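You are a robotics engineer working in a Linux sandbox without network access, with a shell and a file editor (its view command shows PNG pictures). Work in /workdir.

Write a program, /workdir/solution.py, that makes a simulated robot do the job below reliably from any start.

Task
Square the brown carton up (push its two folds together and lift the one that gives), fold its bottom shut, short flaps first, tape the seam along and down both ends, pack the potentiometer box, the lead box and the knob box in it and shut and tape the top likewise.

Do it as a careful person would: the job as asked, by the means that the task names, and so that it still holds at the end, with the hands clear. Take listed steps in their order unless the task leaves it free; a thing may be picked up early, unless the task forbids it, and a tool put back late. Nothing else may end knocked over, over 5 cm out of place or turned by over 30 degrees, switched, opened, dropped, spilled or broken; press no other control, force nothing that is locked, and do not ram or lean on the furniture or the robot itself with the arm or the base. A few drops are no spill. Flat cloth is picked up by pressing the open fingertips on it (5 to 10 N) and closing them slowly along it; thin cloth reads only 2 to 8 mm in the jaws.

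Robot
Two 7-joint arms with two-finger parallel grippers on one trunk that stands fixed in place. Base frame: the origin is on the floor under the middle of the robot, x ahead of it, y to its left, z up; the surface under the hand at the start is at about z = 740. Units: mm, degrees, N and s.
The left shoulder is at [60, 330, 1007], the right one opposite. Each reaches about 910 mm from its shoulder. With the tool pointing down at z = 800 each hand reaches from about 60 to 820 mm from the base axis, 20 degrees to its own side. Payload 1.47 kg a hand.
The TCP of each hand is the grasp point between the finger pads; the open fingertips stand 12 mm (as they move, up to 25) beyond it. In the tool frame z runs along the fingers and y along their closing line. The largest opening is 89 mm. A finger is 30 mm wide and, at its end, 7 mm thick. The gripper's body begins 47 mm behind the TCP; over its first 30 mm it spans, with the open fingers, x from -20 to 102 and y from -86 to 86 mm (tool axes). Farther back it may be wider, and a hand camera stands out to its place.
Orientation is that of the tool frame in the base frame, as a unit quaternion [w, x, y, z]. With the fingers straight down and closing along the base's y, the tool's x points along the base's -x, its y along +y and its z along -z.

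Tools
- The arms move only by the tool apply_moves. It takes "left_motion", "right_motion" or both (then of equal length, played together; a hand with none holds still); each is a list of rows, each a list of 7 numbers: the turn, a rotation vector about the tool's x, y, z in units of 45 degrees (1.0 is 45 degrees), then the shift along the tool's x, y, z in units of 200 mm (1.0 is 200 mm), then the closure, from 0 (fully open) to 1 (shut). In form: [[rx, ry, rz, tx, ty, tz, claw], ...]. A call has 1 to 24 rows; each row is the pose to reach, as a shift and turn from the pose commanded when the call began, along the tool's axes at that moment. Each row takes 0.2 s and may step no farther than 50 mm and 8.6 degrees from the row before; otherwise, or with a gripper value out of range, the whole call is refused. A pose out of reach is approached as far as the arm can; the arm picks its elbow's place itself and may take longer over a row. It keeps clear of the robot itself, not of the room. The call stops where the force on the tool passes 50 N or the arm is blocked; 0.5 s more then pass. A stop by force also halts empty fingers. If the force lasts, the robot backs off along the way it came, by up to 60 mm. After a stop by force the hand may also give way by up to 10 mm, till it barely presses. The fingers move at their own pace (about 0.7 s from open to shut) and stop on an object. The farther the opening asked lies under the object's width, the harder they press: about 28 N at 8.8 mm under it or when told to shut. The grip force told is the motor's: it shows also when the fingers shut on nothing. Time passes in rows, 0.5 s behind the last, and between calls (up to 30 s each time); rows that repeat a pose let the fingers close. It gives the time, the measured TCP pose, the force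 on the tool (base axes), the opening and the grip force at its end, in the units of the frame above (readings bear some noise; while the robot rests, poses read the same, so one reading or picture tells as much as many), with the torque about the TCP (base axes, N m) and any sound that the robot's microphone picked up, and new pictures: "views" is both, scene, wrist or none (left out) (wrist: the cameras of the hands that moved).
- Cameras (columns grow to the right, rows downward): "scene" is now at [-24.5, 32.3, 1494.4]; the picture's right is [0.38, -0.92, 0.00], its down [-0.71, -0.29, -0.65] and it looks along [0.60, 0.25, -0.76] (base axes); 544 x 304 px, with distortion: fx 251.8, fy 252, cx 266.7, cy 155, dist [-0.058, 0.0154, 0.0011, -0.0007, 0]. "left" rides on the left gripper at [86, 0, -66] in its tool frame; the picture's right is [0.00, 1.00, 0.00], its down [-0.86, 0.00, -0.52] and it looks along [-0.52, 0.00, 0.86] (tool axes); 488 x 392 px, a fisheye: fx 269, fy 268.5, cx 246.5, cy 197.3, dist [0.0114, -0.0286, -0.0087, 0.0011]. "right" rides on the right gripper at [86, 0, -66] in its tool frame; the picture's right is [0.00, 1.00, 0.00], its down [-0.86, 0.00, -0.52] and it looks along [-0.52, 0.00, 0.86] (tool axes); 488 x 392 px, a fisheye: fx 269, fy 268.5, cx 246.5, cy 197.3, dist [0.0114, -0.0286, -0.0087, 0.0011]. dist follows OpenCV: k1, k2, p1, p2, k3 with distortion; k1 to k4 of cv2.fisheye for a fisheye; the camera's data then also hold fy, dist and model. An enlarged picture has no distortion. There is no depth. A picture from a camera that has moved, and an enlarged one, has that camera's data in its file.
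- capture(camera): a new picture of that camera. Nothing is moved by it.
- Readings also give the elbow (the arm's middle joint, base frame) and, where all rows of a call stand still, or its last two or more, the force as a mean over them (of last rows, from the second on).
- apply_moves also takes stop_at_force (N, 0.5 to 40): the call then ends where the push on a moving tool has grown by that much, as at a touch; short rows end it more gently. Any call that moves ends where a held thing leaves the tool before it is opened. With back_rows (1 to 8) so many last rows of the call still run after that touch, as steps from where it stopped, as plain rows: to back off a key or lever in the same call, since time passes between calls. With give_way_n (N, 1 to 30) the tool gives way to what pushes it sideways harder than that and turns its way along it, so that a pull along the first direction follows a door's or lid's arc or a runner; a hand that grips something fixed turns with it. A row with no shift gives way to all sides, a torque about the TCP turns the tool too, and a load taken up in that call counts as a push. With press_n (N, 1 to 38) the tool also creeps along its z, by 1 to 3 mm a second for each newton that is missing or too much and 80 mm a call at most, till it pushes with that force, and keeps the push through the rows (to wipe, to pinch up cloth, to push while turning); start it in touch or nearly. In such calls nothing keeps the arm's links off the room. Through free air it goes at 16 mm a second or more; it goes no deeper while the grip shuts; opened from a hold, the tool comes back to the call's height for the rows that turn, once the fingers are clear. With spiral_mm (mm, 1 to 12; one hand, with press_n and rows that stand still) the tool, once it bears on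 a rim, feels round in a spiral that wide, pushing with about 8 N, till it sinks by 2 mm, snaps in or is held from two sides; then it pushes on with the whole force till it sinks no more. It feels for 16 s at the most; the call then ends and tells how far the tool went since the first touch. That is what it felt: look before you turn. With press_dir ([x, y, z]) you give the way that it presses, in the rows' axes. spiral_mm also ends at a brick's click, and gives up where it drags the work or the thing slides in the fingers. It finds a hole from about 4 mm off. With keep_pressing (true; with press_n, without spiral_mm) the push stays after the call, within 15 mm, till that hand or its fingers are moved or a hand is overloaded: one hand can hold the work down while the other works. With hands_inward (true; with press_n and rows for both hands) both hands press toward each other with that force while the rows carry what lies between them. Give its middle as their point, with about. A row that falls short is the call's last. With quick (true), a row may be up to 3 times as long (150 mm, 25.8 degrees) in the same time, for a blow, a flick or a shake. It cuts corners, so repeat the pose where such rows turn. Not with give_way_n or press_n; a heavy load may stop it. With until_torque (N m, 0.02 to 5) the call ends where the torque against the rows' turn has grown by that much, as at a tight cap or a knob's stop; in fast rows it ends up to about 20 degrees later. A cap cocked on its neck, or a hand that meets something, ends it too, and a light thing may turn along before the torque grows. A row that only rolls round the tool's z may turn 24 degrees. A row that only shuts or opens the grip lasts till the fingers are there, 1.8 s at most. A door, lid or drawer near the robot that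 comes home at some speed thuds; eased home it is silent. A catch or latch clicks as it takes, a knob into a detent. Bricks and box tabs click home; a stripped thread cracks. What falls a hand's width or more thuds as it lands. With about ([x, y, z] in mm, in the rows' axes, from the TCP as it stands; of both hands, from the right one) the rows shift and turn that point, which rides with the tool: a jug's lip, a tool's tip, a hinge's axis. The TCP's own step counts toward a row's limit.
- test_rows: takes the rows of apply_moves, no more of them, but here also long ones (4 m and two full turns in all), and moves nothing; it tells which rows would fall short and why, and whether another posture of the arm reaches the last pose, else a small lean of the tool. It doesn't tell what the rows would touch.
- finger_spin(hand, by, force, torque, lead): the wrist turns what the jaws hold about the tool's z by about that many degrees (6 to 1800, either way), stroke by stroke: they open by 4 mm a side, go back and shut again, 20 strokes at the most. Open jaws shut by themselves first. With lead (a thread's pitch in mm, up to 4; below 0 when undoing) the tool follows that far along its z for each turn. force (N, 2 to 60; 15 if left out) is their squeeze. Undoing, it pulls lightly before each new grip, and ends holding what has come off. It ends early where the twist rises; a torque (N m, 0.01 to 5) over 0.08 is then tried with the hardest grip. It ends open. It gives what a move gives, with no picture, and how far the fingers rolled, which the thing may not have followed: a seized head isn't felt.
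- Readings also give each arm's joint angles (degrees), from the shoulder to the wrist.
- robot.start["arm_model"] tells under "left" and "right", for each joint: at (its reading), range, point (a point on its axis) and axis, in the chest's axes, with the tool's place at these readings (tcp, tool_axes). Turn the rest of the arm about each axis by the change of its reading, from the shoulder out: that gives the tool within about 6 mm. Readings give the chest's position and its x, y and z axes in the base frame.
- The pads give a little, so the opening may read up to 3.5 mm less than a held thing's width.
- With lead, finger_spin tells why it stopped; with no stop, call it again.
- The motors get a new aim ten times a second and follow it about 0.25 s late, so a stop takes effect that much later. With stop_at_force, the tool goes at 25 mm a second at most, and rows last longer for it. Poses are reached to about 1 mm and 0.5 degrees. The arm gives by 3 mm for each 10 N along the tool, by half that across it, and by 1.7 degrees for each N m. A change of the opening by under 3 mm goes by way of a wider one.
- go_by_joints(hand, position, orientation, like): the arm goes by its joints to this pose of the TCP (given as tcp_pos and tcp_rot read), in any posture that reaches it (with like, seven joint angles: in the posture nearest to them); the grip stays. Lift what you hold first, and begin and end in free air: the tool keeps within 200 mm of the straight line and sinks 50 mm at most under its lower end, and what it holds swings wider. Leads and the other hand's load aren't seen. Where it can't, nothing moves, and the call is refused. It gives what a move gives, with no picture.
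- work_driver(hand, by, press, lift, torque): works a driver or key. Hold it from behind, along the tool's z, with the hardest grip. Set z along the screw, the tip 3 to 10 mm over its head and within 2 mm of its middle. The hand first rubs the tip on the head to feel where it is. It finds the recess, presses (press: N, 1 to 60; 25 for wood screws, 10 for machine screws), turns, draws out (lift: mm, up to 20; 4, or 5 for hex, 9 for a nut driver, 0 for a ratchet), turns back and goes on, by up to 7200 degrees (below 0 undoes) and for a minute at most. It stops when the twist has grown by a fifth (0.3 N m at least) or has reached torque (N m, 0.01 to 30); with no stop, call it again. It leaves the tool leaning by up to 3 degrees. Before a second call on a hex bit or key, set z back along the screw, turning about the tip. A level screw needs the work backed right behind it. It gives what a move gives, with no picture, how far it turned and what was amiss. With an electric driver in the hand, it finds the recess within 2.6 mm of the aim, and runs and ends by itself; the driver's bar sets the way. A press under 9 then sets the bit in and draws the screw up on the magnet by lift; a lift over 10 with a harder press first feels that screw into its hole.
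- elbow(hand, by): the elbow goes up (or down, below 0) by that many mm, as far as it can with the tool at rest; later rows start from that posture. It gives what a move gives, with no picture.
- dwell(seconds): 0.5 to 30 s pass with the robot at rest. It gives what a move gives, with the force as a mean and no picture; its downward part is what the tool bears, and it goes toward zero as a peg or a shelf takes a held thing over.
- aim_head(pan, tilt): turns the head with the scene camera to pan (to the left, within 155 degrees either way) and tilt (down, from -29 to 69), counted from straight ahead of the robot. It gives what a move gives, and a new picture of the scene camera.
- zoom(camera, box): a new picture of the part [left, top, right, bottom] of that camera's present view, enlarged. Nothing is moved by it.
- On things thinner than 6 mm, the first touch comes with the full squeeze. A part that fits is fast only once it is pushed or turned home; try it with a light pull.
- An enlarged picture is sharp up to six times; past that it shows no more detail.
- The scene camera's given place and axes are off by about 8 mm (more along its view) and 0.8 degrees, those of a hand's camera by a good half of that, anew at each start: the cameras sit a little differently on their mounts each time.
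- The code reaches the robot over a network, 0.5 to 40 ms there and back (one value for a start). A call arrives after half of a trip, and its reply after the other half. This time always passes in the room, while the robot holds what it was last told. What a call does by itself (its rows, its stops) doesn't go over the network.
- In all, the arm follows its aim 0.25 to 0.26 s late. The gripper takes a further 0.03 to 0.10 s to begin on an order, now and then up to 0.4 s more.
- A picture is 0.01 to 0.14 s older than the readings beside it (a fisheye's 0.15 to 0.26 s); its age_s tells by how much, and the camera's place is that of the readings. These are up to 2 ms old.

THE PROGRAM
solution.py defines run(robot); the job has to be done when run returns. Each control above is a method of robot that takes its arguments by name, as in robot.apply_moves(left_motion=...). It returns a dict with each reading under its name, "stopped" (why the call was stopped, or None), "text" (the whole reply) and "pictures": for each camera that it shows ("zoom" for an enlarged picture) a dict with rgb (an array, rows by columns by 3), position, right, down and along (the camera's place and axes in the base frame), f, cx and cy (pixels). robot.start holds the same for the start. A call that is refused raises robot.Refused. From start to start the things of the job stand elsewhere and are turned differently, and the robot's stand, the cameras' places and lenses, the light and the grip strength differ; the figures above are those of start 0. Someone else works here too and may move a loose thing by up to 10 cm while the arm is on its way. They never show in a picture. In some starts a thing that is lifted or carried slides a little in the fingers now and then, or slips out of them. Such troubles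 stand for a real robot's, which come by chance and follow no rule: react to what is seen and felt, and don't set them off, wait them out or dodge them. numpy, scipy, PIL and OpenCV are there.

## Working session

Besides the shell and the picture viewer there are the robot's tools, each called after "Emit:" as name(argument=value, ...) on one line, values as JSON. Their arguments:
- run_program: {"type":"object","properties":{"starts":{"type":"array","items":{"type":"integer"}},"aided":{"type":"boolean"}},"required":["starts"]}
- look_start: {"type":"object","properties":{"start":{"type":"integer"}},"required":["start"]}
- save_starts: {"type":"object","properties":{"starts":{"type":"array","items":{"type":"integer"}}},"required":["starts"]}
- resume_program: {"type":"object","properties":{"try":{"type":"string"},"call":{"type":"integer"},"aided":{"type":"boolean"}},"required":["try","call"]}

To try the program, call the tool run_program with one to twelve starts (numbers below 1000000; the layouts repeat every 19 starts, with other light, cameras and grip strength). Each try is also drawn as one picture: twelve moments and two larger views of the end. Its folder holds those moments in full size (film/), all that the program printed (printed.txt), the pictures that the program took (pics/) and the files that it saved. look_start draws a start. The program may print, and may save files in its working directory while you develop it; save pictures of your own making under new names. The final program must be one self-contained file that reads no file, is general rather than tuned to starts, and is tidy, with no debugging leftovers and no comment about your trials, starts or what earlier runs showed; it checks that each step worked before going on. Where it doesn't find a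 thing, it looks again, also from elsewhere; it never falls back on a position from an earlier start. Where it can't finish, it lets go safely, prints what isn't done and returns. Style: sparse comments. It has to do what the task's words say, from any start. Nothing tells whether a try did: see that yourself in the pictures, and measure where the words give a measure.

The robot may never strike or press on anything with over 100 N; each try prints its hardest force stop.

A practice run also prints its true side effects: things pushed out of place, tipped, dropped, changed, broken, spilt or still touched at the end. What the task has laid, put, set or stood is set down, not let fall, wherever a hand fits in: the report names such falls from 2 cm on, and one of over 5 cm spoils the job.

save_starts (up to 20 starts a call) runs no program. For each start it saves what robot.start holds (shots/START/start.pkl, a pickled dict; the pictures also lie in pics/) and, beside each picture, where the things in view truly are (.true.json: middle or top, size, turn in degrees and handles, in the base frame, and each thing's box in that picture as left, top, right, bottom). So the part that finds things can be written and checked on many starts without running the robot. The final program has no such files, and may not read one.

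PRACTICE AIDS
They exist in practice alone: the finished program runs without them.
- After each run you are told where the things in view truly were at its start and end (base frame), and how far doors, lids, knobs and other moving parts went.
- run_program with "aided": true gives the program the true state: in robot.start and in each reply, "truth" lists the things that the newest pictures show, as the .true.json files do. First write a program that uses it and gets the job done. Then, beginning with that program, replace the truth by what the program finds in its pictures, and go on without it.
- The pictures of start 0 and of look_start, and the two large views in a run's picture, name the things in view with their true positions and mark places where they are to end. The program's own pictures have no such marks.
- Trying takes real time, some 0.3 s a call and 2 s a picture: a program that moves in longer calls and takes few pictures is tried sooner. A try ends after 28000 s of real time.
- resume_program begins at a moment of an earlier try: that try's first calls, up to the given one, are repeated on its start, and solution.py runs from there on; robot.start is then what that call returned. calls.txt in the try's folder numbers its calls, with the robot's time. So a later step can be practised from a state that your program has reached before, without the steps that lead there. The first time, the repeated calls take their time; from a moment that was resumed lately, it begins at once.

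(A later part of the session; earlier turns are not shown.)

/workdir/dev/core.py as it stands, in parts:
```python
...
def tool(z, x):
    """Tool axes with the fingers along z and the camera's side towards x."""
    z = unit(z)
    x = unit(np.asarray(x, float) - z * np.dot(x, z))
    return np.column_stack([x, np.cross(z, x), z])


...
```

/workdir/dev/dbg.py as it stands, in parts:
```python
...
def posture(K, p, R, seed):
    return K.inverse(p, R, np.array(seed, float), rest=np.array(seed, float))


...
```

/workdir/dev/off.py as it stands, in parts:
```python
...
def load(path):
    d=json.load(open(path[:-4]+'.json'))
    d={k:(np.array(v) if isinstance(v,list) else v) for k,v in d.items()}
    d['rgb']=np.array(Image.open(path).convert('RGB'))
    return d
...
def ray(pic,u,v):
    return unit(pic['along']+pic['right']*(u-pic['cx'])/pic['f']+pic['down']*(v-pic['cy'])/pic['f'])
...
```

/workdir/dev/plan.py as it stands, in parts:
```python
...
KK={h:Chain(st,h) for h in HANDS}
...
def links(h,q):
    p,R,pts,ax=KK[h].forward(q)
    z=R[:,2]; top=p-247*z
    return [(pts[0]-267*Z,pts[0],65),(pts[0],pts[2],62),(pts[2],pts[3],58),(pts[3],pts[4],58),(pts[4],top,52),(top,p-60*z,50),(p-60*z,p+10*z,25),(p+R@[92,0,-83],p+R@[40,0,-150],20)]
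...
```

```bash
cd /workdir/dev; cat core.py; echo ------; cat job.py; echo ------; cat exp_square.py
```

```text
import math
import re

import cv2
import numpy as np
from scipy.spatial.transform import Rotation as Rot

HANDS = ("left", "right")
X, Y, Z = np.eye(3)


class Failed(Exception):
    pass


def unit(v):
    v = np.asarray(v, float)
    return v / np.linalg.norm(v)


def turn(axis, deg):
    return Rot.from_rotvec(unit(axis) * math.radians(deg)).as_matrix()


def tool(z, x):
    """Tool axes with the fingers along z and the camera's side towards x."""
    z = unit(z)
    x = unit(np.asarray(x, float) - z * np.dot(x, z))
    return np.column_stack([x, np.cross(z, x), z])


def from_quat(q):
    return Rot.from_quat([q[1], q[2], q[3], q[0]]).as_matrix()


def to_quat(R):
    q = Rot.from_matrix(R).as_quat()
    return [float(q[3]), float(q[0]), float(q[1]), float(q[2])]


def rotvec(R):
    return Rot.from_matrix(R).as_rotvec(degrees=True)


class Arms:
    def __init__(self, robot):
        self.robot = robot
        self.now = dict(robot.start)
        self.cmd = {h: self.pose(h) for h in HANDS}
        self.claw = {h: 0.0 if self.width(h) > 80 else 1.0 for h in HANDS}

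    def pose(self, h):
        return np.array(self.now[h + "_tcp_pos"], float), from_quat(self.now[h + "_tcp_rot"])

    def pos(self, h):
        return self.pose(h)[0]

    def width(self, h):
        return self.now[h + "_width"]

    def force(self, h):
        return np.array(self.now[h + "_wrist_force"], float)

    def joints(self, h):
        return np.array(self.now[h + "_joint angles"], float)

    def call(self, name, **kw):
        reply = getattr(self.robot, name)(**kw)
        self.now.update(reply)
        return reply

    def sync(self, *hands):
        for h in hands or HANDS:
            self.cmd[h] = self.pose(h)

    def steps(self, paths, mm, deg):
        """Cuts waypoints (position, axes, closure; None keeps) into rows that both hands share."""
        last = {h: (*self.cmd[h], self.claw[h]) for h in paths}
        out = {h: [] for h in paths}
        for i in range(max(len(p) for p in paths.values())):
            goal, n = {}, 1
            for h, path in paths.items():
                w = tuple(path[i]) + (None,) * 3 if i < len(path) else (None,) * 3
                goal[h] = tuple(last[h][k] if w[k] is None else w[k] for k in range(3))
                far = np.linalg.norm(goal[h][0] - last[h][0]) / mm
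                wide = np.linalg.norm(rotvec(last[h][1].T @ goal[h][1])) / deg
                n = max(n, math.ceil(max(far, wide) - 1e-6))
            for h in paths:
                (p0, R0, _), (p1, R1, c) = last[h], goal[h]
                v = rotvec(R0.T @ R1)
                for k in range(1, n + 1):
                    R = R0 @ Rot.from_rotvec(v * k / n, degrees=True).as_matrix()
                    out[h].append((p0 + (p1 - p0) * k / n, R, c))
                last[h] = goal[h]
        return out

    def rows(self, h, poses):
        p0, R0 = self.cmd[h]
        return [[*map(float, rotvec(R0.T @ R) / 45), *map(float, R0.T @ (p - p0) / 200), float(c)]
                for p, R, c in poses]

    def move(self, mm=45.0, deg=8.0, push=False, **kw):
        """Plays waypoints; with push, a finger that merely comes free of something doesn't end them."""
        poses = self.steps({h: kw.pop(h) for h in HANDS if h in kw}, mm, deg)
        total, i = len(next(iter(poses.values()))), 0
        size = math.ceil(total / math.ceil(total / 22))
        while i < total:
            reply = self.call("apply_moves", **{h + "_motion": self.rows(h, poses[h][i:i + size]) for h in poses}, **kw)
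            why, short = reply["stopped"], "out of reach" in reply["text"]
            for h in poses:
                p, R, self.claw[h] = poses[h][i:i + size][-1]
                self.cmd[h] = self.pose(h) if why or short or "press_n" in kw else (p, R)
            if short:
                raise Failed(re.search(r".*out of reach.*", reply["text"]).group(0))
            if why and push and "held thing" in why:
                i += int(re.search(r"row (\d+)", why).group(1)) - 1
                rest = {h: poses[h][i:] for h in poses}
                return self.move(mm, deg, push, **rest, **kw)
            if why:
                break
            i += size
        return reply


def tip(width):
    """How far the fingertips stand beyond the TCP at this opening."""
    return math.sqrt(3600 - (width / 2 - 6) ** 2) - 34.3


def closure(width):
    return 1 - width / 89


def gun_axes(s, phi):
    """The gun's axes (to the roller, to the blade's side, to the hub) with its handle raised by phi from s."""
    c, n = math.cos(math.radians(phi)), math.sin(math.radians(phi))
    a, b = -(c * s + n * Z), -(n * s - c * Z)
    return np.column_stack([a, b, np.cross(a, b)])
------


def side_grip(point, n, d, width=60, lean=26):
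    """Pose that lays the edges of both fingertips on a wall with outward normal n, coming along d."""
    c, s = math.cos(math.radians(lean)), math.sin(math.radians(lean))
    R = tool(c * d - s * n, n)
    return point - R @ [-15, 0, tip(width)], R, closure(width)


def glide(A, K, goals):
    """Takes hands to (position, axes, joints) along paths that are straight in their joints."""
    for _ in range(12):
        paths, far = {}, 0
        for h, (p, R, seed) in goals.items():
            q0 = A.joints(h)
            q1, miss = K[h].inverse(p, R, np.array(seed, float), rest=np.array(seed, float))
            if miss > 3:
                raise Failed(f"the {h} hand can't reach {np.round(p)}")
            paths[h] = q0, q1
            far = max(far, np.abs(q1 - q0).max())
        A.sync(*goals)
        if far < 25:
            break
        n = math.ceil(far / 7)
        A.move(**{h: [K[h].forward(q0 + (q1 - q0) * k / n)[:2] for k in range(1, min(n, 10) + 1)] for h, (q0, q1) in paths.items()})
        print("glide", [A.joints(h).round() for h in goals])
        if n <= 10:
            A.sync(*goals)
            break
    return A.move(**{h: [g[:2]] for h, g in goals.items()})


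def carry(A, K, c, n, half, d, path, width=60):
    """Squeezes the carton between two walls and takes it through (centre, turn) waypoints."""
    sides = {"left": n, "right": -n}
    def grips(gap, centre=c, Q=np.eye(3), back=0):
        return {h: [side_grip(centre + Q @ (m * (half + gap) - d * back), Q @ m, Q @ d, width)] for h, m in sides.items()}
    up = grips(30, c + 150 * Z)
    r = A.move(**up); print(A.joints("left"), A.joints("right"))
    A.sync()
    r = A.move(**grips(25))
    A.sync()
    r = A.move(**grips(2), mm=5)
    gap = 2
    for _ in range(6):
        gap -= 2
        r = A.move(**{h: g * 3 for h, g in grips(gap).items()})
        if (A.force("left") - A.force("right")) @ n / 2 > 9:
            break
    for centre, Q in path:
        pass
    ways = [grips(gap, centre, Q) for centre, Q in path]
    for i in range(0, len(ways), 4):
        r = A.move(**{h: [w[h][0] for w in ways[i:i + 4]] for h in HANDS}, mm=20)
    print(A.joints("left"), A.joints("right"))
    show(A, "held")
    r = A.move(**grips(25, centre, Q), mm=8)
    r = A.move(**grips(35, centre + 150 * Z, Q))
    snap(A, "free")


def flap_touch(hinge, n, angle, r, R, off=0.0):
    """Pose of a shut hand whose tip bears on the outside of a flap that is folded in by angle."""
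    a = math.radians(angle)
    e, m = math.cos(a) * Z - math.sin(a) * n, math.sin(a) * Z + math.cos(a) * n
    return hinge + r * e + (off + 1.75 + np.abs(m @ R) @ [15, 7, 0]) * m - tip(0) * R[:, 2], R, 1.0


def leaning(side, out, along=np.zeros(3)):
    """Fingers down with the camera towards side, the hand leaning that way by out degrees."""
    return tool(-Z - math.tan(math.radians(out)) * side - along, side)


def on_tips(point, R, width):
    """Pose with the middle between the fingertips over point and their lowest edge at its height."""
    return point + (np.abs(R[2]) @ [15, width / 2 + 7, 0]) * Z - tip(width) * R[:, 2], R, closure(width)


def fold_flaps(A, c, u):
    """c: the walls' middle, u: along the seam, away from the robot."""
    v = np.cross(Z, u)
    ends, sides = {"left": u, "right": -u}, {"left": v, "right": -v}

    def short(h, a, off=0.0, up=0.0):
        return flap_touch(c + 112 * ends[h] + (47 + up) * Z, ends[h], a, np.interp(a, [0, 90], [64, 50]),
                          leaning(sides[h], 12, 0.1 * ends[h]), off)

    def long(h, a, off=0.0, up=0.0):
        return flap_touch(c + 77 * sides[h] + (51 + up) * Z, sides[h], a, np.interp(a, [0, 60, 90], [68, 52, 46]),
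                          leaning(sides[h], 27), off)

    def edge(h, up):
        R = leaning(sides[h], 27)
        return c + 77 * sides[h] + (127 + up) * Z - tip(0) * R[:, 2], R, 1.0

    def arc(flap, h, a, b):
        return [flap(h, t) for t in np.linspace(a, b, 1 + math.ceil(abs(b - a) / 8))]

    def go(tag, **kw):
        r = A.move(push=True, **kw)
        show(A, tag, r); snap(A)
        if r["stopped"]:
            raise Failed(tag)

    A.move(**{h: [short(h, 0, 20, 50)] for h in HANDS})
    A.sync()
    go("short", **{h: [short(h, 0, 15)] + arc(short, h, 0, 128) + [short(h, 128)] * 2 for h in HANDS})
    R = leaning(v, 10)
    hold = c + 25 * v + 47 * Z
    go("up", left=[short("left", 128, 0, 75), short("left", 128, 0, 130), on_tips(hold + 100 * Z, R, 89)],
       right=[short("right", 128, 0, 75), short("right", 128, 0, 130), edge("right", 50)])
    A.sync()
    go("hold", left=[on_tips(hold + 45 * Z, R, 89)] + [on_tips(hold - 14 * Z, R, 89)] * 2, right=[edge("right", 25)], mm=15)

    def buckle(h, meanwhile):
        A.sync(h)
        A.move(**{h: [edge(h, 14)]})
        r = A.move(**{h: [edge(h, -12)]}, stop_at_force=5, mm=4)
        show(A, "touch", r); print(A.pos(h) - edge(h, 0)[0]); snap(A)
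        p, R = A.cmd[h]
        def at(a, press):
            e = math.cos(math.radians(a)) * Z - math.sin(math.radians(a)) * sides[h]
            return p + (76 - press) * e - 76 * Z, R
        go("in", **{h: [at(a, np.interp(a, [0, 20, 65], [5, 5, 0])) for a in range(0, 66, 5)]}, stop_at_force=25)
        meanwhile()
        go("in2", **{h: [at(a, 0) for a in (70, 75, 80, 85, 90, 90, 90)]}, stop_at_force=25)
        go("out", **{h: [at(a, 0) for a in (80, 70, 60, 50, 40)] + [(at(40, -30)[0] + 30 * Z,)]})

    buckle("right", lambda: A.move(left=[on_tips(hold + 105 * Z, R, 89), edge("left", 30)], push=True))
    A.move(right=[(A.cmd["right"][0] - 150 * v + 30 * Z,)])
    buckle("left", lambda: None)


GRIP = tool(X - Z, X)
GRIP = np.array([-55 - 141.8, 34.5, 0]) - 6 * GRIP[:, 2], GRIP


def gun_hand(roller, axes):
    return roller + axes @ GRIP[0], axes @ GRIP[1]


def gun_in_hand(A, h="right"):
    g = truth(A).get("red tape gun")
    if not g:
        return print("gun unseen")
    p, R = A.pose(h)
    c, k = R.T @ (np.array(g["centre"]) - p), R.T @ (np.array(g["handles"][0]) - p)
    print("gun in tool: centre", c.round(1), "handle", k.round(1), "angle %.1f" % math.degrees(math.atan2((c - k)[0], (c - k)[2])), "tilt", g["tilt"])


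def true_box(A):
    T = truth(A)
    a, b = (np.array(T[n]["centre"]) for n in ("brown carton", "brown carton back wall"))
    u = turn(Z, T["brown carton"]["yaw"]) @ X
    return (a + b) / 2, u * np.sign(u[0])


def pick_gun(A, K, G, yaw):
    Rg = turn(Z, yaw)
    p, R = gun_hand(G + Rg @ np.array([141.8, -51.5, 0]), Rg)
    q, e = posture(K["right"], p + 120 * Z, R, [-16, 27, 0, 160, -20, -50, 0]); print(q.round(), e)
    by_joints(A, "right", p + 120 * Z, R, q); print(A.joints("right"))
    A.move(right=[(p + 40 * Z, R, closure(60))]); A.sync("right")
    r = A.move(right=[(p, R)], mm=15); show(A, "down", r)
    r = A.move(right=[(p, R, 1)] * 2); show(A, "grip", r)
    r = A.move(right=[(p + 30 * Z,)], mm=10)


GUN_WAY = [(np.array([470, -330, 850.]), tool(X - 0.7 * Z, X)), (np.array([470, -330, 1080.]), tool(-Z, X)), (np.array([500, -300, 1080.]), tool(-Z, -Y))]


def upend_gun(A, K):
    A.move(right=[(A.cmd["right"][0] + 40 * Z,)] + GUN_WAY, mm=30, deg=6); print(A.joints("right")); A.call("capture", camera="right"); gun_in_hand(A)


def hold_flaps(A, c, u):
    v = np.cross(Z, u)
    R = tool(-Z + math.tan(math.radians(35)) * u, u)
    def at(a, press=0.0):
        r, a = 54, math.radians(a)
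        return on_tips(c - 60 * u + (51 + r * math.cos(a) + 2 - press) * Z, R, 2 * (77 - r * math.sin(a)))
    p, _, w = at(47)
    A.move(left=[(p + 80 * Z, R, w), (p + 25 * Z,)]); A.sync("left")
    r = A.move(left=[(p + 12 * Z, R)] + [at(a) for a in (47, 52, 58, 65, 75, 90)] + [at(90, 5)] * 3, mm=8, stop_at_force=25, push=True)
    show(A, "held", r); snap(A); print(A.joints("left"))


def yaw_carry(A, K, c, n, half, end, by):
    path = [(c + 12 * Z, np.eye(3))]
    for t in np.linspace(0, 1, 7)[1:]:
        path.append((c + (end - c) * t + 12 * Z, turn(Z, by * t)))
    path += [(end + 5 * Z, turn(Z, by)), (end, turn(Z, by))]
    carry(A, K, c, n, half, -Z, path)
------


def run(robot):
    A = Arms(robot)
    K = {h: Chain(robot.start, h) for h in HANDS}
    A.call("aim_head", pan=0, tilt=52)
    xl, yl, yr = 468, 197.5, -172
    RL, RR = turn(X, -4) @ tool(-Z, Y), turn(X, -6) @ tool(-Z, -Y)
    corner = np.array([-15., 0, 12])
    cl = np.array([xl, yl + 4, 743.])
    pl = cl - RL @ corner
    pr = np.array([xl, yr - 6, 741.5]) - RR @ corner
    for h, p, R, seed in (("left", pl, RL, [0, 10, 0, 110, 0, 60, 90]), ("right", pr, RR, [20, 10, 0, 110, 0, 60, 110])):
        q, e = posture(K[h], p + 150 * Z, R, seed)
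        r = by_joints(A, h, p + 150 * Z, R, q)
    r = A.move(left=[(pl + 15 * Z, RL)], right=[(pr + 15 * Z, RR)])
    r = A.move(left=[(pl,)], right=[(pr,)], mm=4)
    p0 = pr + 10 * Y
    r = A.move(right=[(p0 + 8 * Y,), (p0 + 8 * Y + 20 * Z,), (p0 + 32 * Y + 20 * Z,), (p0 + 12 * Y + 30 * Z,)], mm=4)
    show(A, "pop", r); snap(A)
    hinge = np.array([xl, cl[1] - 221, 743])
    def fold(al, extra=0):
        a = math.radians(al)
        return hinge + (150 - extra) * (-math.cos(a) * Y + math.sin(a) * Z)
    als = np.linspace(20, 75, 12)
    Ls = [turn(X, -4 - 10 * (a - 20) / 55) @ tool(-Z, Y) for a in als]
    r = A.move(right=[(fold(a, 6) - 9 * Z - RR @ corner,) for a in als], left=[(cl + (a - 20) / 55 * 6 * Z - R @ corner, R) for a, R in zip(als, Ls)])
    show(A, "75", r); snap(A)
    r = A.move(right=[(fold(a, 0) - 9 * Z - RR @ corner,) for a in (65, 55, 45, 40)] + [(fold(40) - 30 * Y + 40 * Z,)])
    show(A, "off", r); snap(A, "REST")
    RH = turn(X, 15) @ tool(-Z, X)
    w = 60
    hook = np.array([0, w / 2, tip(w)])
    def hk(al, down=8, y=0):
        return fold(al) - down * Z + y * Y - RH @ hook
    RL = turn(X, -25) @ tool(-Z, Y)
    pl = cl + 25 * Z - 10 * Y - RL @ corner
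    r = A.move(right=[(hk(20, -60, -10), RH, closure(w)), (hk(20, 9, -8),)])
    als = np.linspace(20, 88, 15)
    Ls = [turn(X, -np.interp(a, [50, 88], [14, 25])) @ tool(-Z, Y) for a in als]
    r = A.move(right=[(hk(a, 8, np.interp(a, [20, 30, 60], [8, 10, 3])),) for a in als], left=[(cl + np.interp(a, [50, 88], [6, 20]) * Z - R @ corner, R) for a, R in zip(als, Ls)])
    show(A, "88", r); snap(A)
    r = A.move(right=[(hk(88, 17),)], mm=3)
    show(A, "press", r); snap(A)
    r = A.move(left=[(pl + 40 * Y + 40 * Z,), (pl + 130 * Y + 200 * Z,)]); show(A, "left off"); snap(A)
    for peak in (135, 145, 155):
        r = A.move(right=[(hk(a, 19),) for a in np.linspace(90, peak, 12)], push=True)
        show(A, "peak", r); snap(A)
        r = A.move(right=[(hk(a, 12),) for a in np.linspace(peak, 90, 8)] + [(hk(85, 4),), (hk(70, 0),), (hk(55, -4),), (hk(55, -40),)], push=True); snap(A, "REST")
        r = A.move(right=[(hk(55, 0),), (hk(70, 2),), (hk(85, 4),), (hk(88, 17),)], mm=8); snap(A, "again")
```

```bash
cd /workdir/dev; cat kin.py; echo ------; cat dbg.py; echo ------; cat e1.py; echo -----; cat plan.py; echo -----; cat off.py; cat mk.sh last.sh mont.py
```

```text
class Chain:
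    """One arm's kinematics in the base frame."""

    def __init__(self, start, h):
        m = start["arm_model"][h]
        o, C = np.array(start["chest position"], float), np.array(start["chest axes"], float).T
        self.at = np.array(m["at"], float)
        self.lo, self.hi = np.array(m["range"], float).T
        self.point = np.array(m["point"]) @ C.T + o
        self.axis = np.array([unit(C @ a) for a in np.array(m["axis"], float)])
        self.tcp = C @ np.array(m["tcp"]) + o
        self.axes = Rot.from_matrix(C @ np.array(m["tool_axes"]).T).as_matrix()

    def forward(self, q):
        R, t = np.eye(3), np.zeros(3)
        points, axes = [], []
        turns = Rot.from_rotvec(self.axis * np.radians(q - self.at)[:, None]).as_matrix()
        for p, a, Q in zip(self.point, self.axis, turns):
            points.append(R @ p + t)
            axes.append(R @ a)
            t = R @ (p - Q @ p) + t
            R = R @ Q
        return R @ self.tcp + t, R @ self.axes, np.array(points), np.array(axes)

    def inverse(self, p, R, q, rounds=60, rest=None):
        q = np.array(q, float)
        for _ in range(rounds):
            p1, R1, points, axes = self.forward(q)
            e = np.r_[(p - p1) / 300, np.radians(rotvec(R @ R1.T))]
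            if np.linalg.norm(e) < 1e-3 and rest is None:
                break
            J = np.r_[np.cross(axes, p1 - points).T / 300, axes.T]
            G = J.T @ np.linalg.inv(J @ J.T + 1e-3 * np.eye(6))
            dq = G @ e
            if rest is not None:
                dq += (np.eye(7) - G @ J) @ np.radians(rest - q) * 0.1
            dq = np.degrees(dq)
            q = np.clip(q + dq * min(1, 15 / (np.abs(dq).max() + 1e-9)), self.lo + 1, self.hi - 1)
        p1, R1, _, _ = self.forward(q)
        return q, np.linalg.norm(p - p1) + 5 * np.linalg.norm(rotvec(R @ R1.T))
------


def show(A, tag, r=None):
    s = tag + " t=%.1f" % A.now["clock"]
    for h in HANDS:
        p, R = A.pose(h)
        s += " | %s p=%s e=%s/%.1f F=%s w=%.1f" % (h[0], np.round(p, 1).tolist(), np.round(p - A.cmd[h][0], 1).tolist(),
            np.linalg.norm(rotvec(R.T @ A.cmd[h][1])), A.force(h).tolist(), A.width(h))
    if r is not None and r.get("stopped"):
        s += " STOP " + str(r["stopped"])
    print(s)


def truth(A, *names):
    t = A.now.get("truth")
    if isinstance(t, dict):
        t = t.get("things", t)
    return {x["name"]: x for x in t}


def cam_pose(target, along, dist, xhint):
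    """Tool pose whose camera looks along `along` at target from dist."""
    a = unit(along)
    up = unit(np.asarray(xhint, float) - a * np.dot(xhint, a))
    z = 0.856 * a + 0.517 * up
    x = -0.517 * a + 0.856 * up
    R = tool(z, x)
    cam = np.asarray(target, float) - a * dist
    return cam - R @ np.array([86., 0, -66]), R


def project(pic, P):
    P = np.atleast_2d(np.asarray(P, float)) - pic["position"]
    c = np.stack([P @ pic["right"], P @ pic["down"], P @ pic["along"]], 1)
    fy = pic.get("fy", pic["f"])
    m = pic.get("model")
    if m == "fisheye":
        r = np.hypot(c[:, 0], c[:, 1]) + 1e-9
        t = np.arctan2(r, c[:, 2])
        k = pic["dist"]
        s = t * (1 + k[0] * t**2 + k[1] * t**4 + k[2] * t**6 + k[3] * t**8) / r
        x, y = c[:, 0] * s, c[:, 1] * s
    else:
        x, y = c[:, 0] / c[:, 2], c[:, 1] / c[:, 2]
        if m == "radial":
            k1, k2, p1, p2, k3 = pic["dist"]
            r2 = x * x + y * y
            s = 1 + k1 * r2 + k2 * r2**2 + k3 * r2**3
            x, y = x * s + 2 * p1 * x * y + p2 * (r2 + 2 * x * x), y * s + p1 * (r2 + 2 * y * y) + 2 * p2 * x * y
    return np.stack([pic["cx"] + pic["f"] * x, pic["cy"] + fy * y], 1)


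def zoom_on(A, cam, P, half):
    pic = A.call("capture", camera=cam)["pictures"][cam]
    u, v = project(pic, P)[0]
    H, W = pic["rgb"].shape[:2]
    box = [max(0, u - half), max(0, v - half), min(W, u + half), min(H, v + half)]
    return A.call("zoom", camera=cam, box=[int(b) for b in box])["pictures"]["zoom"]


def by_joints(A, h, p, R, like=None):
    kw = {} if like is None else {"like": [float(v) for v in like]}
    r = A.call("go_by_joints", hand=h, position=[float(v) for v in p], orientation=to_quat(R), **kw)
    A.cmd[h] = (np.array(p, float), R)
    return r


def extra(r):
    return [l for l in r["text"].split("\n") if not l.startswith(("left_", "right_", "chest", "head", "clock")) and "joints allow" not in l]


def parts(A, tag=""):
    T = truth(A)
    s = tag
    for n, t in sorted(T.items()):
        if "now" in t:
            s += " %s=%.0f" % ("".join(w[0] for w in n.split()[2:]).replace("bb", "Bb").replace("bt", "Bt"), t["now"])
    c = T.get("brown carton")
    if c:
        s += " carton %s yaw %s tilt %s z %s" % (c["centre"], c["yaw"], c["tilt"], c["foot_top_z"])
    print(s)


def snap(A, tag="", cam="scene"):
    A.call("capture", camera=cam)
    parts(A, tag)


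def posture(K, p, R, seed):
    return K.inverse(p, R, np.array(seed, float), rest=np.array(seed, float))


def look(A, K, h, t, along, dist, xh, half, seeds=None):
    p, R = cam_pose(t, along, dist, xh)
    best = None
    for s in seeds or ([0, 10, 0, 110, 0, 60, 0], [30, 10, 0, 110, 0, 60, 120], [30, 10, 0, 110, 0, 60, -120], [40, 0, 0, 130, 60, 60, 0], [40, 0, 0, 130, -60, 60, 0], [-30, 0, 0, 130, 60, 60, 0]):
        q, e = posture(K[h], p + 80 * Z, R, s)
        if best is None or e < best[1] - 1:
            best = q, e
    A.move(**{h: [(A.cmd[h][0] * [1, 1, 0] + max(A.cmd[h][0][2], 950) * Z,)]})
    by_joints(A, h, p + 80 * Z, R, best[0])
    r = A.move(**{h: [(p,), (p,), (p,)]})
    show(A, "look", r)
    return zoom_on(A, h, t, half)
------


def run(robot):
    A = Arms(robot)
    A.claw = {"left": 0, "right": 1.0}
    p, R = A.pose("right")
    for d in ((0, -5), (-10, -5), (-20, -5), (-30, -5), (-40, -5), (-50, -5), (-50, 10), (-50, 30), (-50, 60), (-50, 100)):
        r = A.move(right=[(p + d[0] * X + d[1] * Z,)] * 2)
        print(d, A.force("right"), A.now["right_wrist_torque"], extra(r))
        if d in ((-20, -5), (-50, 10)):
            A.call("capture", camera="right"); zoom_on(A, "scene", np.array([350, 22, 860.]), 40)
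-----
exec(open('/workdir/dev/off.py').read())
st=pickle.load(open('/workdir/shots/17/start.pkl','rb'))
KK={h:Chain(st,h) for h in HANDS}
def follow(h,q,ways,n=12,g=0.02):
    K=KK[h]; q=np.array(q,float); rest=q.copy(); out=[]; worst=0
    for w in ways:
        p0,R0,_,_=K.forward(q)
        p1=w[0]; R1=w[1] if len(w)>1 else R0
        v=rotvec(R0.T@R1)
        for t in np.linspace(0,1,n+1)[1:]:
            p=p0+(p1-p0)*t; R=R0@Rot.from_rotvec(v*t,degrees=True).as_matrix()
            for it in range(3):
                pp,RR,pts,ax=K.forward(q)
                e=np.r_[(p-pp)/300,np.radians(rotvec(R@RR.T))]
                J=np.r_[np.cross(ax,pp-pts).T/300,ax.T]
                G=J.T@np.linalg.inv(J@J.T+1e-4*np.eye(6))
                dq=G@e
                if it==0: dq+=(np.eye(7)-G@J)@np.radians(rest-q)*g
                q=np.clip(q+np.degrees(dq),K.lo,K.hi)
            pp,RR,_,_=K.forward(q)
            worst=max(worst,np.linalg.norm(p-pp)+5*np.linalg.norm(rotvec(R@RR.T)))
        out.append(q.copy())
    return np.array(out),worst
def links(h,q):
    p,R,pts,ax=KK[h].forward(q)
    z=R[:,2]; top=p-247*z
    return [(pts[0]-267*Z,pts[0],65),(pts[0],pts[2],62),(pts[2],pts[3],58),(pts[3],pts[4],58),(pts[4],top,52),(top,p-60*z,50),(p-60*z,p+10*z,25),(p+R@[92,0,-83],p+R@[40,0,-150],20)]
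def segd(a,b,c,d):
    t=np.linspace(0,1,9)[:,None]
    A=a+(b-a)*t; B=c+(d-c)*t
    return np.linalg.norm(A[:,None]-B[None],axis=2).min()
def gap(L1,L2): return min(segd(a,b,c,d)-r-s for a,b,r in L1 for c,d,s in L2)
-----
exec(open('/workdir/dev/core.py').read()); exec(open('/workdir/dev/kin.py').read()); exec(open('/workdir/dev/dbg.py').read())
import json,glob,pickle
from PIL import Image
def load(path):
    d=json.load(open(path[:-4]+'.json'))
    d={k:(np.array(v) if isinstance(v,list) else v) for k,v in d.items()}
    d['rgb']=np.array(Image.open(path).convert('RGB'))
    return d
def ortho(pic,o,a,b,ra,rb,s):
    us=np.arange(ra[0],ra[1],1/s); vs=np.arange(rb[1],rb[0],-1/s)
    P=o+us[None,:,None]*a+vs[:,None,None]*b
    uv=project(pic,P.reshape(-1,3)).reshape(len(vs),len(us),2).astype(np.float32)
    im=cv2.remap(pic['rgb'],uv[...,0],uv[...,1],cv2.INTER_CUBIC)
    return im
def grid(im,ra,rb,s,step=10):
    im=im.copy(); g=im.copy()
    for u in range(int(np.ceil(ra[0]/step))*step,int(ra[1]),step):
        x=int((u-ra[0])*s); cv2.line(g,(x,0),(x,im.shape[0]),(0,255,255),1)
        if u%(2*step)==0: cv2.putText(im,str(u),(x,12),0,0.4,(0,0,255),1);cv2.putText(g,str(u),(x,12),0,0.4,(0,0,255),1)
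    for v in range(int(np.ceil(rb[0]/step))*step,int(rb[1]),step):
        y=int((rb[1]-v)*s); cv2.line(g,(0,y),(im.shape[1],y),(0,255,255),1)
        if v%(2*step)==0: cv2.putText(im,str(v),(0,y),0,0.4,(0,0,255),1);cv2.putText(g,str(v),(0,y),0,0.4,(0,0,255),1)
    return cv2.addWeighted(im,0.75,g,0.25,0)
def ray(pic,u,v):
    return unit(pic['along']+pic['right']*(u-pic['cx'])/pic['f']+pic['down']*(v-pic['cy'])/pic['f'])
def tri(obs):
    Am=np.zeros((3,3));bb=np.zeros(3)
    for pic,u,v in obs:
        d=ray(pic,u,v);M=np.eye(3)-np.outer(d,d);Am+=M;bb+=M@pic['position']
    return np.linalg.solve(Am,bb)
#!/bin/sh
cd /workdir; cat dev/core.py dev/kin.py dev/dbg.py "$@" > solution.py; python3 -m py_compile solution.py
#!/bin/bash
ls -d /workdir/runs/* | tail -1
import sys
from PIL import Image, ImageDraw
import os
def main(out, cols, files, scale=1.0):
    ims=[Image.open(f).convert('RGB') for f in files]
    if scale!=1: ims=[i.resize((int(i.width*scale),int(i.height*scale)),Image.LANCZOS) for i in ims]
    W=max(i.width for i in ims);H=max(i.height for i in ims)
    rows=(len(ims)+cols-1)//cols
    im=Image.new('RGB',(W*cols,H*rows))
    d=ImageDraw.Draw(im)
    for k,i in enumerate(ims):
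        im.paste(i,((k%cols)*W,(k//cols)*H))
        d.text(((k%cols)*W+2,(k//cols)*H+2),os.path.basename(files[k])[:-4],fill=(255,255,0))
    im.save(out)
if __name__=='__main__':
    main('/tmp/m.png',int(sys.argv[1]),sys.argv[3:],float(sys.argv[2]))
```

```bash
cd /workdir; ls runs | tail -8; ls runs/037_start17 runs/037_start17/pics runs/037_start17/film; cat runs/037_start17/printed.txt | cut -c1-250 | tail -30; cat shots/0/pics/*scene*.true.json | head -150
```

```text
030_start17
031_start17
032_start17
033_start17
034_start17
035_start17
036_start17
037_start17
runs/037_start17:
calls.txt
film
film.png
pics
printed.txt
solution.py

runs/037_start17/film:
00_206s.png
01_206s.png
02_221s.png
03_221s.png
04_233s.png
05_233s.png
06_243s.png
07_243s.png
08_246s.png
09_246s.png
10_249s.png
11_249s.png

runs/037_start17/pics:
197_right.json
197_right.png
198_scene.json
198_scene.png
199_zoom.json
199_zoom.png
204_right.json
204_right.png
205_scene.json
205_scene.png
206_zoom.json
206_zoom.png
(0, -5) [-2.5 -0.7 -4.4] [-0.04, 0.8, 0.01] ['stops so far: 1, the hardest at 58 N']
(-10, -5) [-0.2 -0.5 -4.4] [-0.04, 0.35, -0.04] ['stops so far: 1, the hardest at 58 N']
(-20, -5) [-0.4  0.4 -4. ] [-0.05, 0.3, -0.02] ['stops so far: 1, the hardest at 58 N']
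(-30, -5) [-0.3  0.4 -3.3] [-0.02, 0.32, 0.01] ['stops so far: 1, the hardest at 58 N']
(-40, -5) [ 0.2  0.  -4.1] [-0.02, 0.29, -0.03] ['stops so far: 1, the hardest at 58 N']
(-50, -5) [ 0.6  1.1 -3.6] [-0.02, 0.3, 0.0] ['stops so far: 1, the hardest at 58 N']
(-50, 10) [ 0.3  0.2 -4.1] [-0.01, 0.31, 0.0] ['stops so far: 1, the hardest at 58 N']
(-50, 30) [-0.5  0.2 -3.7] [-0.05, 0.31, 0.03] ['stops so far: 1, the hardest at 58 N']
(-50, 60) [-0.7  0.5 -3.4] [-0.03, 0.31, -0.03] ['stops so far: 1, the hardest at 58 N']
(-50, 100) [ 0.7 -0.4 -4.8] [0.0, 0.29, -0.02] ['heard: snap', 'stops so far: 1, the hardest at 58 N']
{"time_s": 0.0, "things": [{"name": "brown carton", "centre": [515.0, 99.0, 742.0], "size": [220.0, 101.0, 4.0], "yaw": -76.0, "tilt": 0, "foot_top_z": [740.0, 743.0]}, {"name": "potentiometer box", "centre": [518.0, 340.0, 760.0], "size": [115.0, 52.0, 40.0], "yaw": -14.0, "tilt": 0, "foot_top_z": [740.0, 780.0], "box": [231, 139, 261, 171]}, {"name": "brown carton inside", "top": [472.0, 89.0, 818.0], "size": [208.0, 138.0], "yaw": -76.0}, {"name": "lead box", "centre": [495.0, 498.0, 760.0], "size": [115.0, 52.0, 40.0], "yaw": 79.0, "tilt": 0, "foot_top_z": [740.0, 780.0], "box": [193, 138, 223, 161]}, {"name": "knob box", "centre": [719.0, 398.0, 760.0], "size": [115.0, 52.0, 40.0], "yaw": -140.0, "tilt": 0, "foot_top_z": [740.0, 780.0], "box": [244, 105, 263, 131]}, {"name": "brown carton back bottom flap", "centre": [464.0, -67.0, 751.0], "handles": [[444.0, -109.0, 751.0]], "moves": "turns", "axis": [0.23, -0.97, 0.0], "pivot": [501.0, -59.0, 751.0], "now": 0.0, "shut_open": [90.0, 0.0], "box": [317, 189, 384, 217]}, {"name": "brown carton back wall", "centre": [551.0, -47.0, 751.0], "moves": "turns", "axis": [-0.97, -0.23, 0.0], "pivot": [576.0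, -154.0, 749.0], "now": 178.0, "shut_open": [90.0, 0.0], "box": [316, 165, 382, 197]}, {"name": "brown carton front bottom flap", "centre": [429.0, 78.0, 742.0], "handles": [[392.0, 106.0, 742.0]], "moves": "turns", "axis": [-0.23, 0.97, 0.0], "pivot": [466.0, 87.0, 742.0], "now": 0.0, "shut_open": [90.0, 0.0], "box": [272, 190, 336, 213]}, {"name": "brown carton left bottom flap", "centre": [425.0, 113.0, 748.0], "handles": [[401.0, 83.0, 749.0]], "moves": "turns", "axis": [0.23, -0.97, 0.03], "pivot": [462.0, 122.0, 748.0], "now": 0.0, "shut_open": [90.0, 0.0], "box": [273, 183, 316, 208]}, {"name": "brown carton left wall", "centre": [507.0, 133.0, 748.0], "moves": "turns", "axis": [-0.97, -0.23, 0.0], "pivot": [525.0, 60.0, 749.0], "now": 2.0, "shut_open": [90.0, 0.0], "box": [275, 163, 317, 187]}, {"name": "brown carton back top flap", "centre": [637.0, -26.0, 751.0], "handles": [[666.0, -19.0, 751.0]], "moves": "turns", "axis": [-0.23, 0.97, 0.0], "pivot": [600.0, -35.0, 751.0], "now": 0.0, "shut_open": [90.0, 0.0], "box": [318, 151, 377, 173]}, {"name": "brown carton front top flap", "centre": [602.0, 120.0, 742.0], "handles": [[631.0, 127.0, 742.0]], "moves": "turns", "axis": [0.23, -0.97, 0.0], "pivot": [565.0, 111.0, 742.0], "now": 0.0, "shut_open": [90.0, 0.0]}, {"name": "red tape gun", "centre": [521.0, -255.0, 769.0], "size": [307.0, 125.0, 58.0], "yaw": 25.0, "tilt": 0, "foot_top_z": [740.0, 798.0], "handles": [[444.0, -311.0, 769.0]], "box": [384, 161, 443, 251]}, {"name": "brown carton left top flap", "centre": [590.0, 153.0, 748.0], "handles": [[619.0, 160.0, 748.0]], "moves": "turns", "axis": [-0.23, 0.97, -0.03], "pivot": [553.0, 144.0, 748.0], "now": 0.0, "shut_open": [90.0, 0.0], "box": [278, 148, 317, 166]}, {"name": "carton leaflet", "centre": [835.0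, -7.0, 873.0], "size": [420.0, 193.0, 265.0], "yaw": -97.0, "tilt": 0, "foot_top_z": [740.0, 1005.0], "box": [297, 54, 419, 161]}]}
```

View /tmp/m.png

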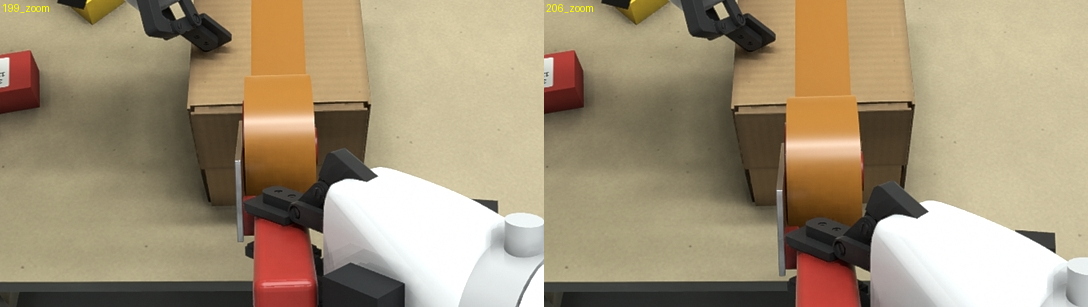

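View /workdir/start0/pics/000_scene.png

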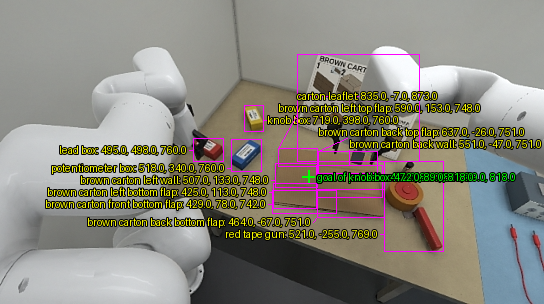

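```bash
cd /workdir
cat > /tmp/a.py <<'E'
exec(open('/workdir/dev/off.py').read())
for i in range(19):
    s=pickle.load(open(f'shots/{i}/start.pkl','rb'))
    T={}
    for f in glob.glob(f'shots/{i}/pics/*.true.json'):
        for t in json.load(open(f))['things']: T[t['name']]=t
    def g(n):
        t=T.get(n)
        return '%4d %4d %4d'%(t['centre'][0],t['centre'][1],t['yaw']) if t else '   -    -    -'
    print('%2d'%i,'L',np.round(s['left_tcp_pos']).astype(int),'R',np.round(s['right_tcp_pos']).astype(int),'|',*[g(n)+' |' for n in('brown carton','red tape gun','potentiometer box','lead box','knob box','carton leaflet')])
for i in range(0,19,2):
    s=pickle.load(open(f'shots/{i}/start.pkl','rb'))
    print(np.round(s['left_joint angles']),np.round(s['right_joint angles']),s['left_tcp_rot'],s['chest position'])
E
python3 /tmp/a.py
```

```text
 0 L [315 417 975] R [462 -22 988] |  515   99  -76 |  521 -255   25 |  518  340  -14 |  495  498   79 |  719  398 -140 |  835   -7  -97 |
 1 L [ 451  305 1034] R [462 -18 980] |    -    -    - |  547 -374   10 |  474  269  -62 |  701  204  -17 |  679  357  -95 |    -    -    - |
 2 L [386 486 976] R [ 390   41 1072] |  488  153  -86 |    -    -    - |  382  337  104 |  595  304   -1 |  603  405   16 |    -    -    - |
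 3 L [ 448  350 1019] R [ 463    4 1003] |  418   37  -90 |  447 -374   10 |  280  212   80 |  473  255   47 |  639  287 -114 |  797  -38  -90 |
 4 L [344 463 974] R [ 454   89 1046] |  427  153  -94 |  509 -178   -2 |  356  445 -150 |  499  401   47 |  619  473 -107 |  817  -50  -98 |
 5 L [ 384  372 1082] R [ 458  -70 1030] |    -    -    - |  487 -413   10 |  399  385  -99 |  393  209   16 |  561  241  -44 |  841  -24  -85 |
 6 L [ 403  351 1074] R [ 390  -38 1054] |  475    9  -77 |    -    -    - |  450  393   82 |  447  210   81 |  641  286   20 |    -    -    - |
 7 L [ 287  363 1044] R [ 534  -22 1025] |  387   84  -53 |    -    -    - |  322  373   36 |  499  290  115 |  621  297  -51 |  762  -34 -106 |
 8 L [304 349 997] R [461  37 988] |  392   52  -72 |  505 -340   -9 |  388  383   42 |  534  306  -93 |  662  289 -143 |  816   -5  -81 |
 9 L [532 385 980] R [ 457  -74 1022] |  593    0  -87 |  591 -337   24 |  491  197  -95 |  598  328  -76 |  718  244 -130 |    -    -    - |
10 L [ 401  357 1059] R [ 450 -109  993] |  618   37  -90 |  647 -374   10 |  498  227  -33 |  629  357 -179 |  728  223 -123 |    -    -    - |
11 L [ 381  347 1083] R [ 458  -67 1021] |    -    -    - |  571 -369    0 |  377  364  142 |  531  295  -89 |  639  256  141 |  808  -40  -99 |
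12 L [ 400  500 1048] R [ 492   -4 1045] |  571  145  -91 |  537 -296   36 |  525  340  -23 |  640  471   -4 |  768  386  -93 |  878   49  -97 |
13 L [421 388 975] R [ 463  -10 1036] |  524   53 -126 |  429 -372   22 |  292  242   92 |  411  292  129 |  561  295  147 |  795  -32  -96 |
14 L [ 408  495 1058] R [ 461   43 1045] |  382  128  -98 |    -    -    - |  325  390  173 |  537  288 -113 |  616  444  120 |  779  100  -99 |
15 L [ 399  374 1083] R [ 461  -42 1006] |  442  -21 -106 |  527 -421   20 |  440  246  152 |  659  374  166 |  675  253   17 |  825  -30  -78 |
16 L [ 446  293 1034] R [ 514  -20 1032] |  554  -17  -75 |    -    -    - |  438  361  174 |  489  243  -81 |  660  322  -27 |    -    -    - |
17 L [ 392  456 1082] R [ 463  -12 1047] |  468   87  -90 |  497 -324   10 |  353  400  176 |  492  354  102 |  649  271   50 |  847   13  -90 |
18 L [345 309 998] R [ 461  -45 1016] |  576   62  -87 |    -    -    - |  616  397   94 |  715  262   34 |  782  390 -137 |    -    -    - |
[-50. -46.  25. 150.  18.  74. 143.] [  20.    7.   18.  106.   -2.   68. -141.] [0.0, 0.0, 1.0, 0.0] [-0.0, -0.2, 1006.9]
[-74. -29.  42. 136.  21.  68. 136.] [  44.    3.    5.   96.   -0.   81. -131.] [0.0, 0.0, 1.0, 0.0] [-0.1, 0.1, 1007.1]
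[-60. -37.  30. 144.  18.  70. 138.] [  42.   20.    6.   78.   -2.   82. -132.] [0.0, 0.0, 1.0, 0.0] [0.1, 0.1, 1007.0]
[-63. -40.  41. 123.  25.  89. 151.] [  37.   -8.    4.  111.    0.   77. -139.] [0.001, 0.001, 1.0, -0.001] [-0.1, -0.0, 1006.9]
[-55. -61.  34. 148.  29.  88. 142.] [  35.   14.    9.   97.   -2.   70. -136.] [0.0, 0.0, 1.0, 0.0] [0.1, 0.2, 1007.1]
[-29. -29.  19. 127.   9.  80. 166.] [  28.   -5.    2.  118.    0.   67. -151.] [0.0, 0.0, 1.0, 0.0] [-0.1, -0.1, 1007.0]
[-75. -26.  40. 122.  17.  79. 138.] [  22.   13.   18.   89.   -4.   79. -140.] [0.0, 0.0, 1.0, 0.0] [-0.1, 0.1, 1007.0]
[-70. -24.  37. 120.  14.  80. 141.] [  38.   14.    6.   87.   -2.   79. -136.] [0.0, 0.0, 1.0, 0.0] [-0.1, 0.0, 1006.9]
[  26.  -18.  -18.  124.   -6.   74. -169.] [  15.   15.   23.   88.   -6.   78. -142.] [0.0, 0.0, 1.0, 0.0] [-0.1, -0.0, 1007.1]
[-54. -56.  41. 143.  33.  86. 149.] [  27.    3.    9.  106.   -0.   72. -144.] [0.0, 0.0, 1.0, 0.0] [-0.1, 0.0, 1007.2]
```

```bash
cd /workdir; python3 dev/mont.py 4 0.75 $(for i in 1 2 3 5 7 9 10 12 13 14 15 18; do echo shots/$i/pics/000_scene.png; done); cat > /tmp/a.py <<'E'
exec(open('/workdir/dev/off.py').read())
p=load('/workdir/shots/0/pics/000_scene.png')
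for u,v in((222,82),(170,128),(300,100),(200,215),(300,262),(420,298)):
    d=ray(p,u,v);print(u,v,(p['position']+d*(740-p['position'][2])/d[2]).round())
E
python3 /tmp/a.py
```

```text
222 82 [933. 682. 740.]
170 128 [545. 721. 740.]
300 100 [945. 262. 740.]
200 215 [244. 380. 740.]
300 262 [228.  33. 740.]
420 298 [ 262. -289.  740.]
```

View /tmp/m.png

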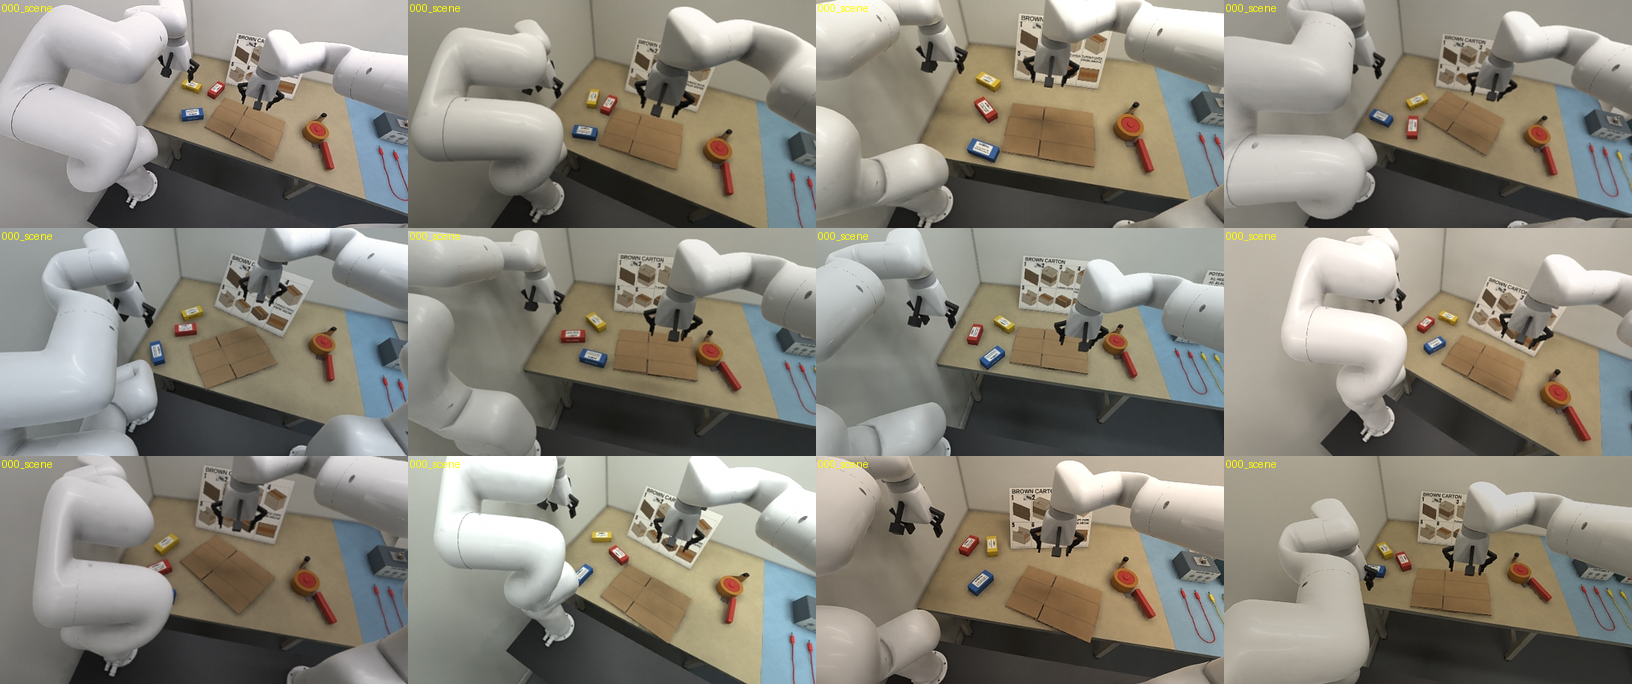

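```bash
cd /workdir; cat > /tmp/a.py <<'E'
exec(open('/workdir/dev/plan.py').read())
import glob
d=json.load(open(sorted(glob.glob('runs/037_start17/pics/*scene.json'))[0])); print({k:v for k,v in d.items()})
cam=np.array(d['position'])
def hidden(L,P):
    t=np.linspace(0,1,60)[:,None]; S=cam+(P-cam)*t
    for a,b,r in L:
        ab=b-a; k=np.clip((S-a)@ab/(ab@ab+1e-9),0,1)
        if (np.linalg.norm(S-a-k[:,None]*ab,axis=1)<r+5).any(): return True
    return False
for p,x in (((380,380,1180),Y),((330,420,1150),Y),((300,430,1100),Y),((400,330,1200),Y),((330,380,1200),Y),((330,430,1050),Y)):
    q,e=posture(KK['left'],np.array(p,float),tool(-Z,x),[10,0,0,110,0,60,90])
    L=links('left',q); print(p,q.round(),round(e,1))
    for xx in (780,650,520,400,280):
        print('   ',''.join('#' if hidden(L,np.array([xx,yy,770.])) else '.' for yy in range(560,-1,-20)))
E
python3 /tmp/a.py
```

```text
{'position': [-20.7, -0.1, 1491.3], 'right': [-0.0005, -1.0, -0.0001], 'down': [-0.7873, 0.0004, -0.6166], 'along': [0.6166, -0.0003, -0.7873], 'f': 211.5, 'cx': 266.7, 'cy': 155.0, 'fy': 211.7, 'dist': [-0.058, 0.0154, 0.0011, -0.0007, 0], 'model': 'radial', 'age_s': 0.022}
(380, 380, 1180) [  3. -26.  -8. 106.  -3. 100.  85.] 0.0
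    .............................
    .............................
    .............................
    .............................
    .............................
(330, 420, 1150) [ -0. -35. -11. 117.  -6.  97.  80.] 0.0
    .............................
    .............................
    .............................
    .............................
    .............................
(300, 430, 1100) [ -3. -43. -12. 130.  -8.  92.  78.] 0.1
    .............................
    .............................
    .............................
    .............................
    .............................
(400, 330, 1200) [  6. -21.  -4.  99.  -1. 102.  92.] 0.0
    .............................
    .............................
    .............................
    .............................
    .............................
(330, 380, 1200) [  3. -33.  -7. 107.  -4. 105.  85.] 0.0
    .............................
    .............................
    .............................
    .............................
    .............................
(330, 430, 1050) [ -3. -39. -12. 136.  -8.  82.  78.] 0.1
    .............................
    .............................
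    .............................
    .............................
    .............................
```

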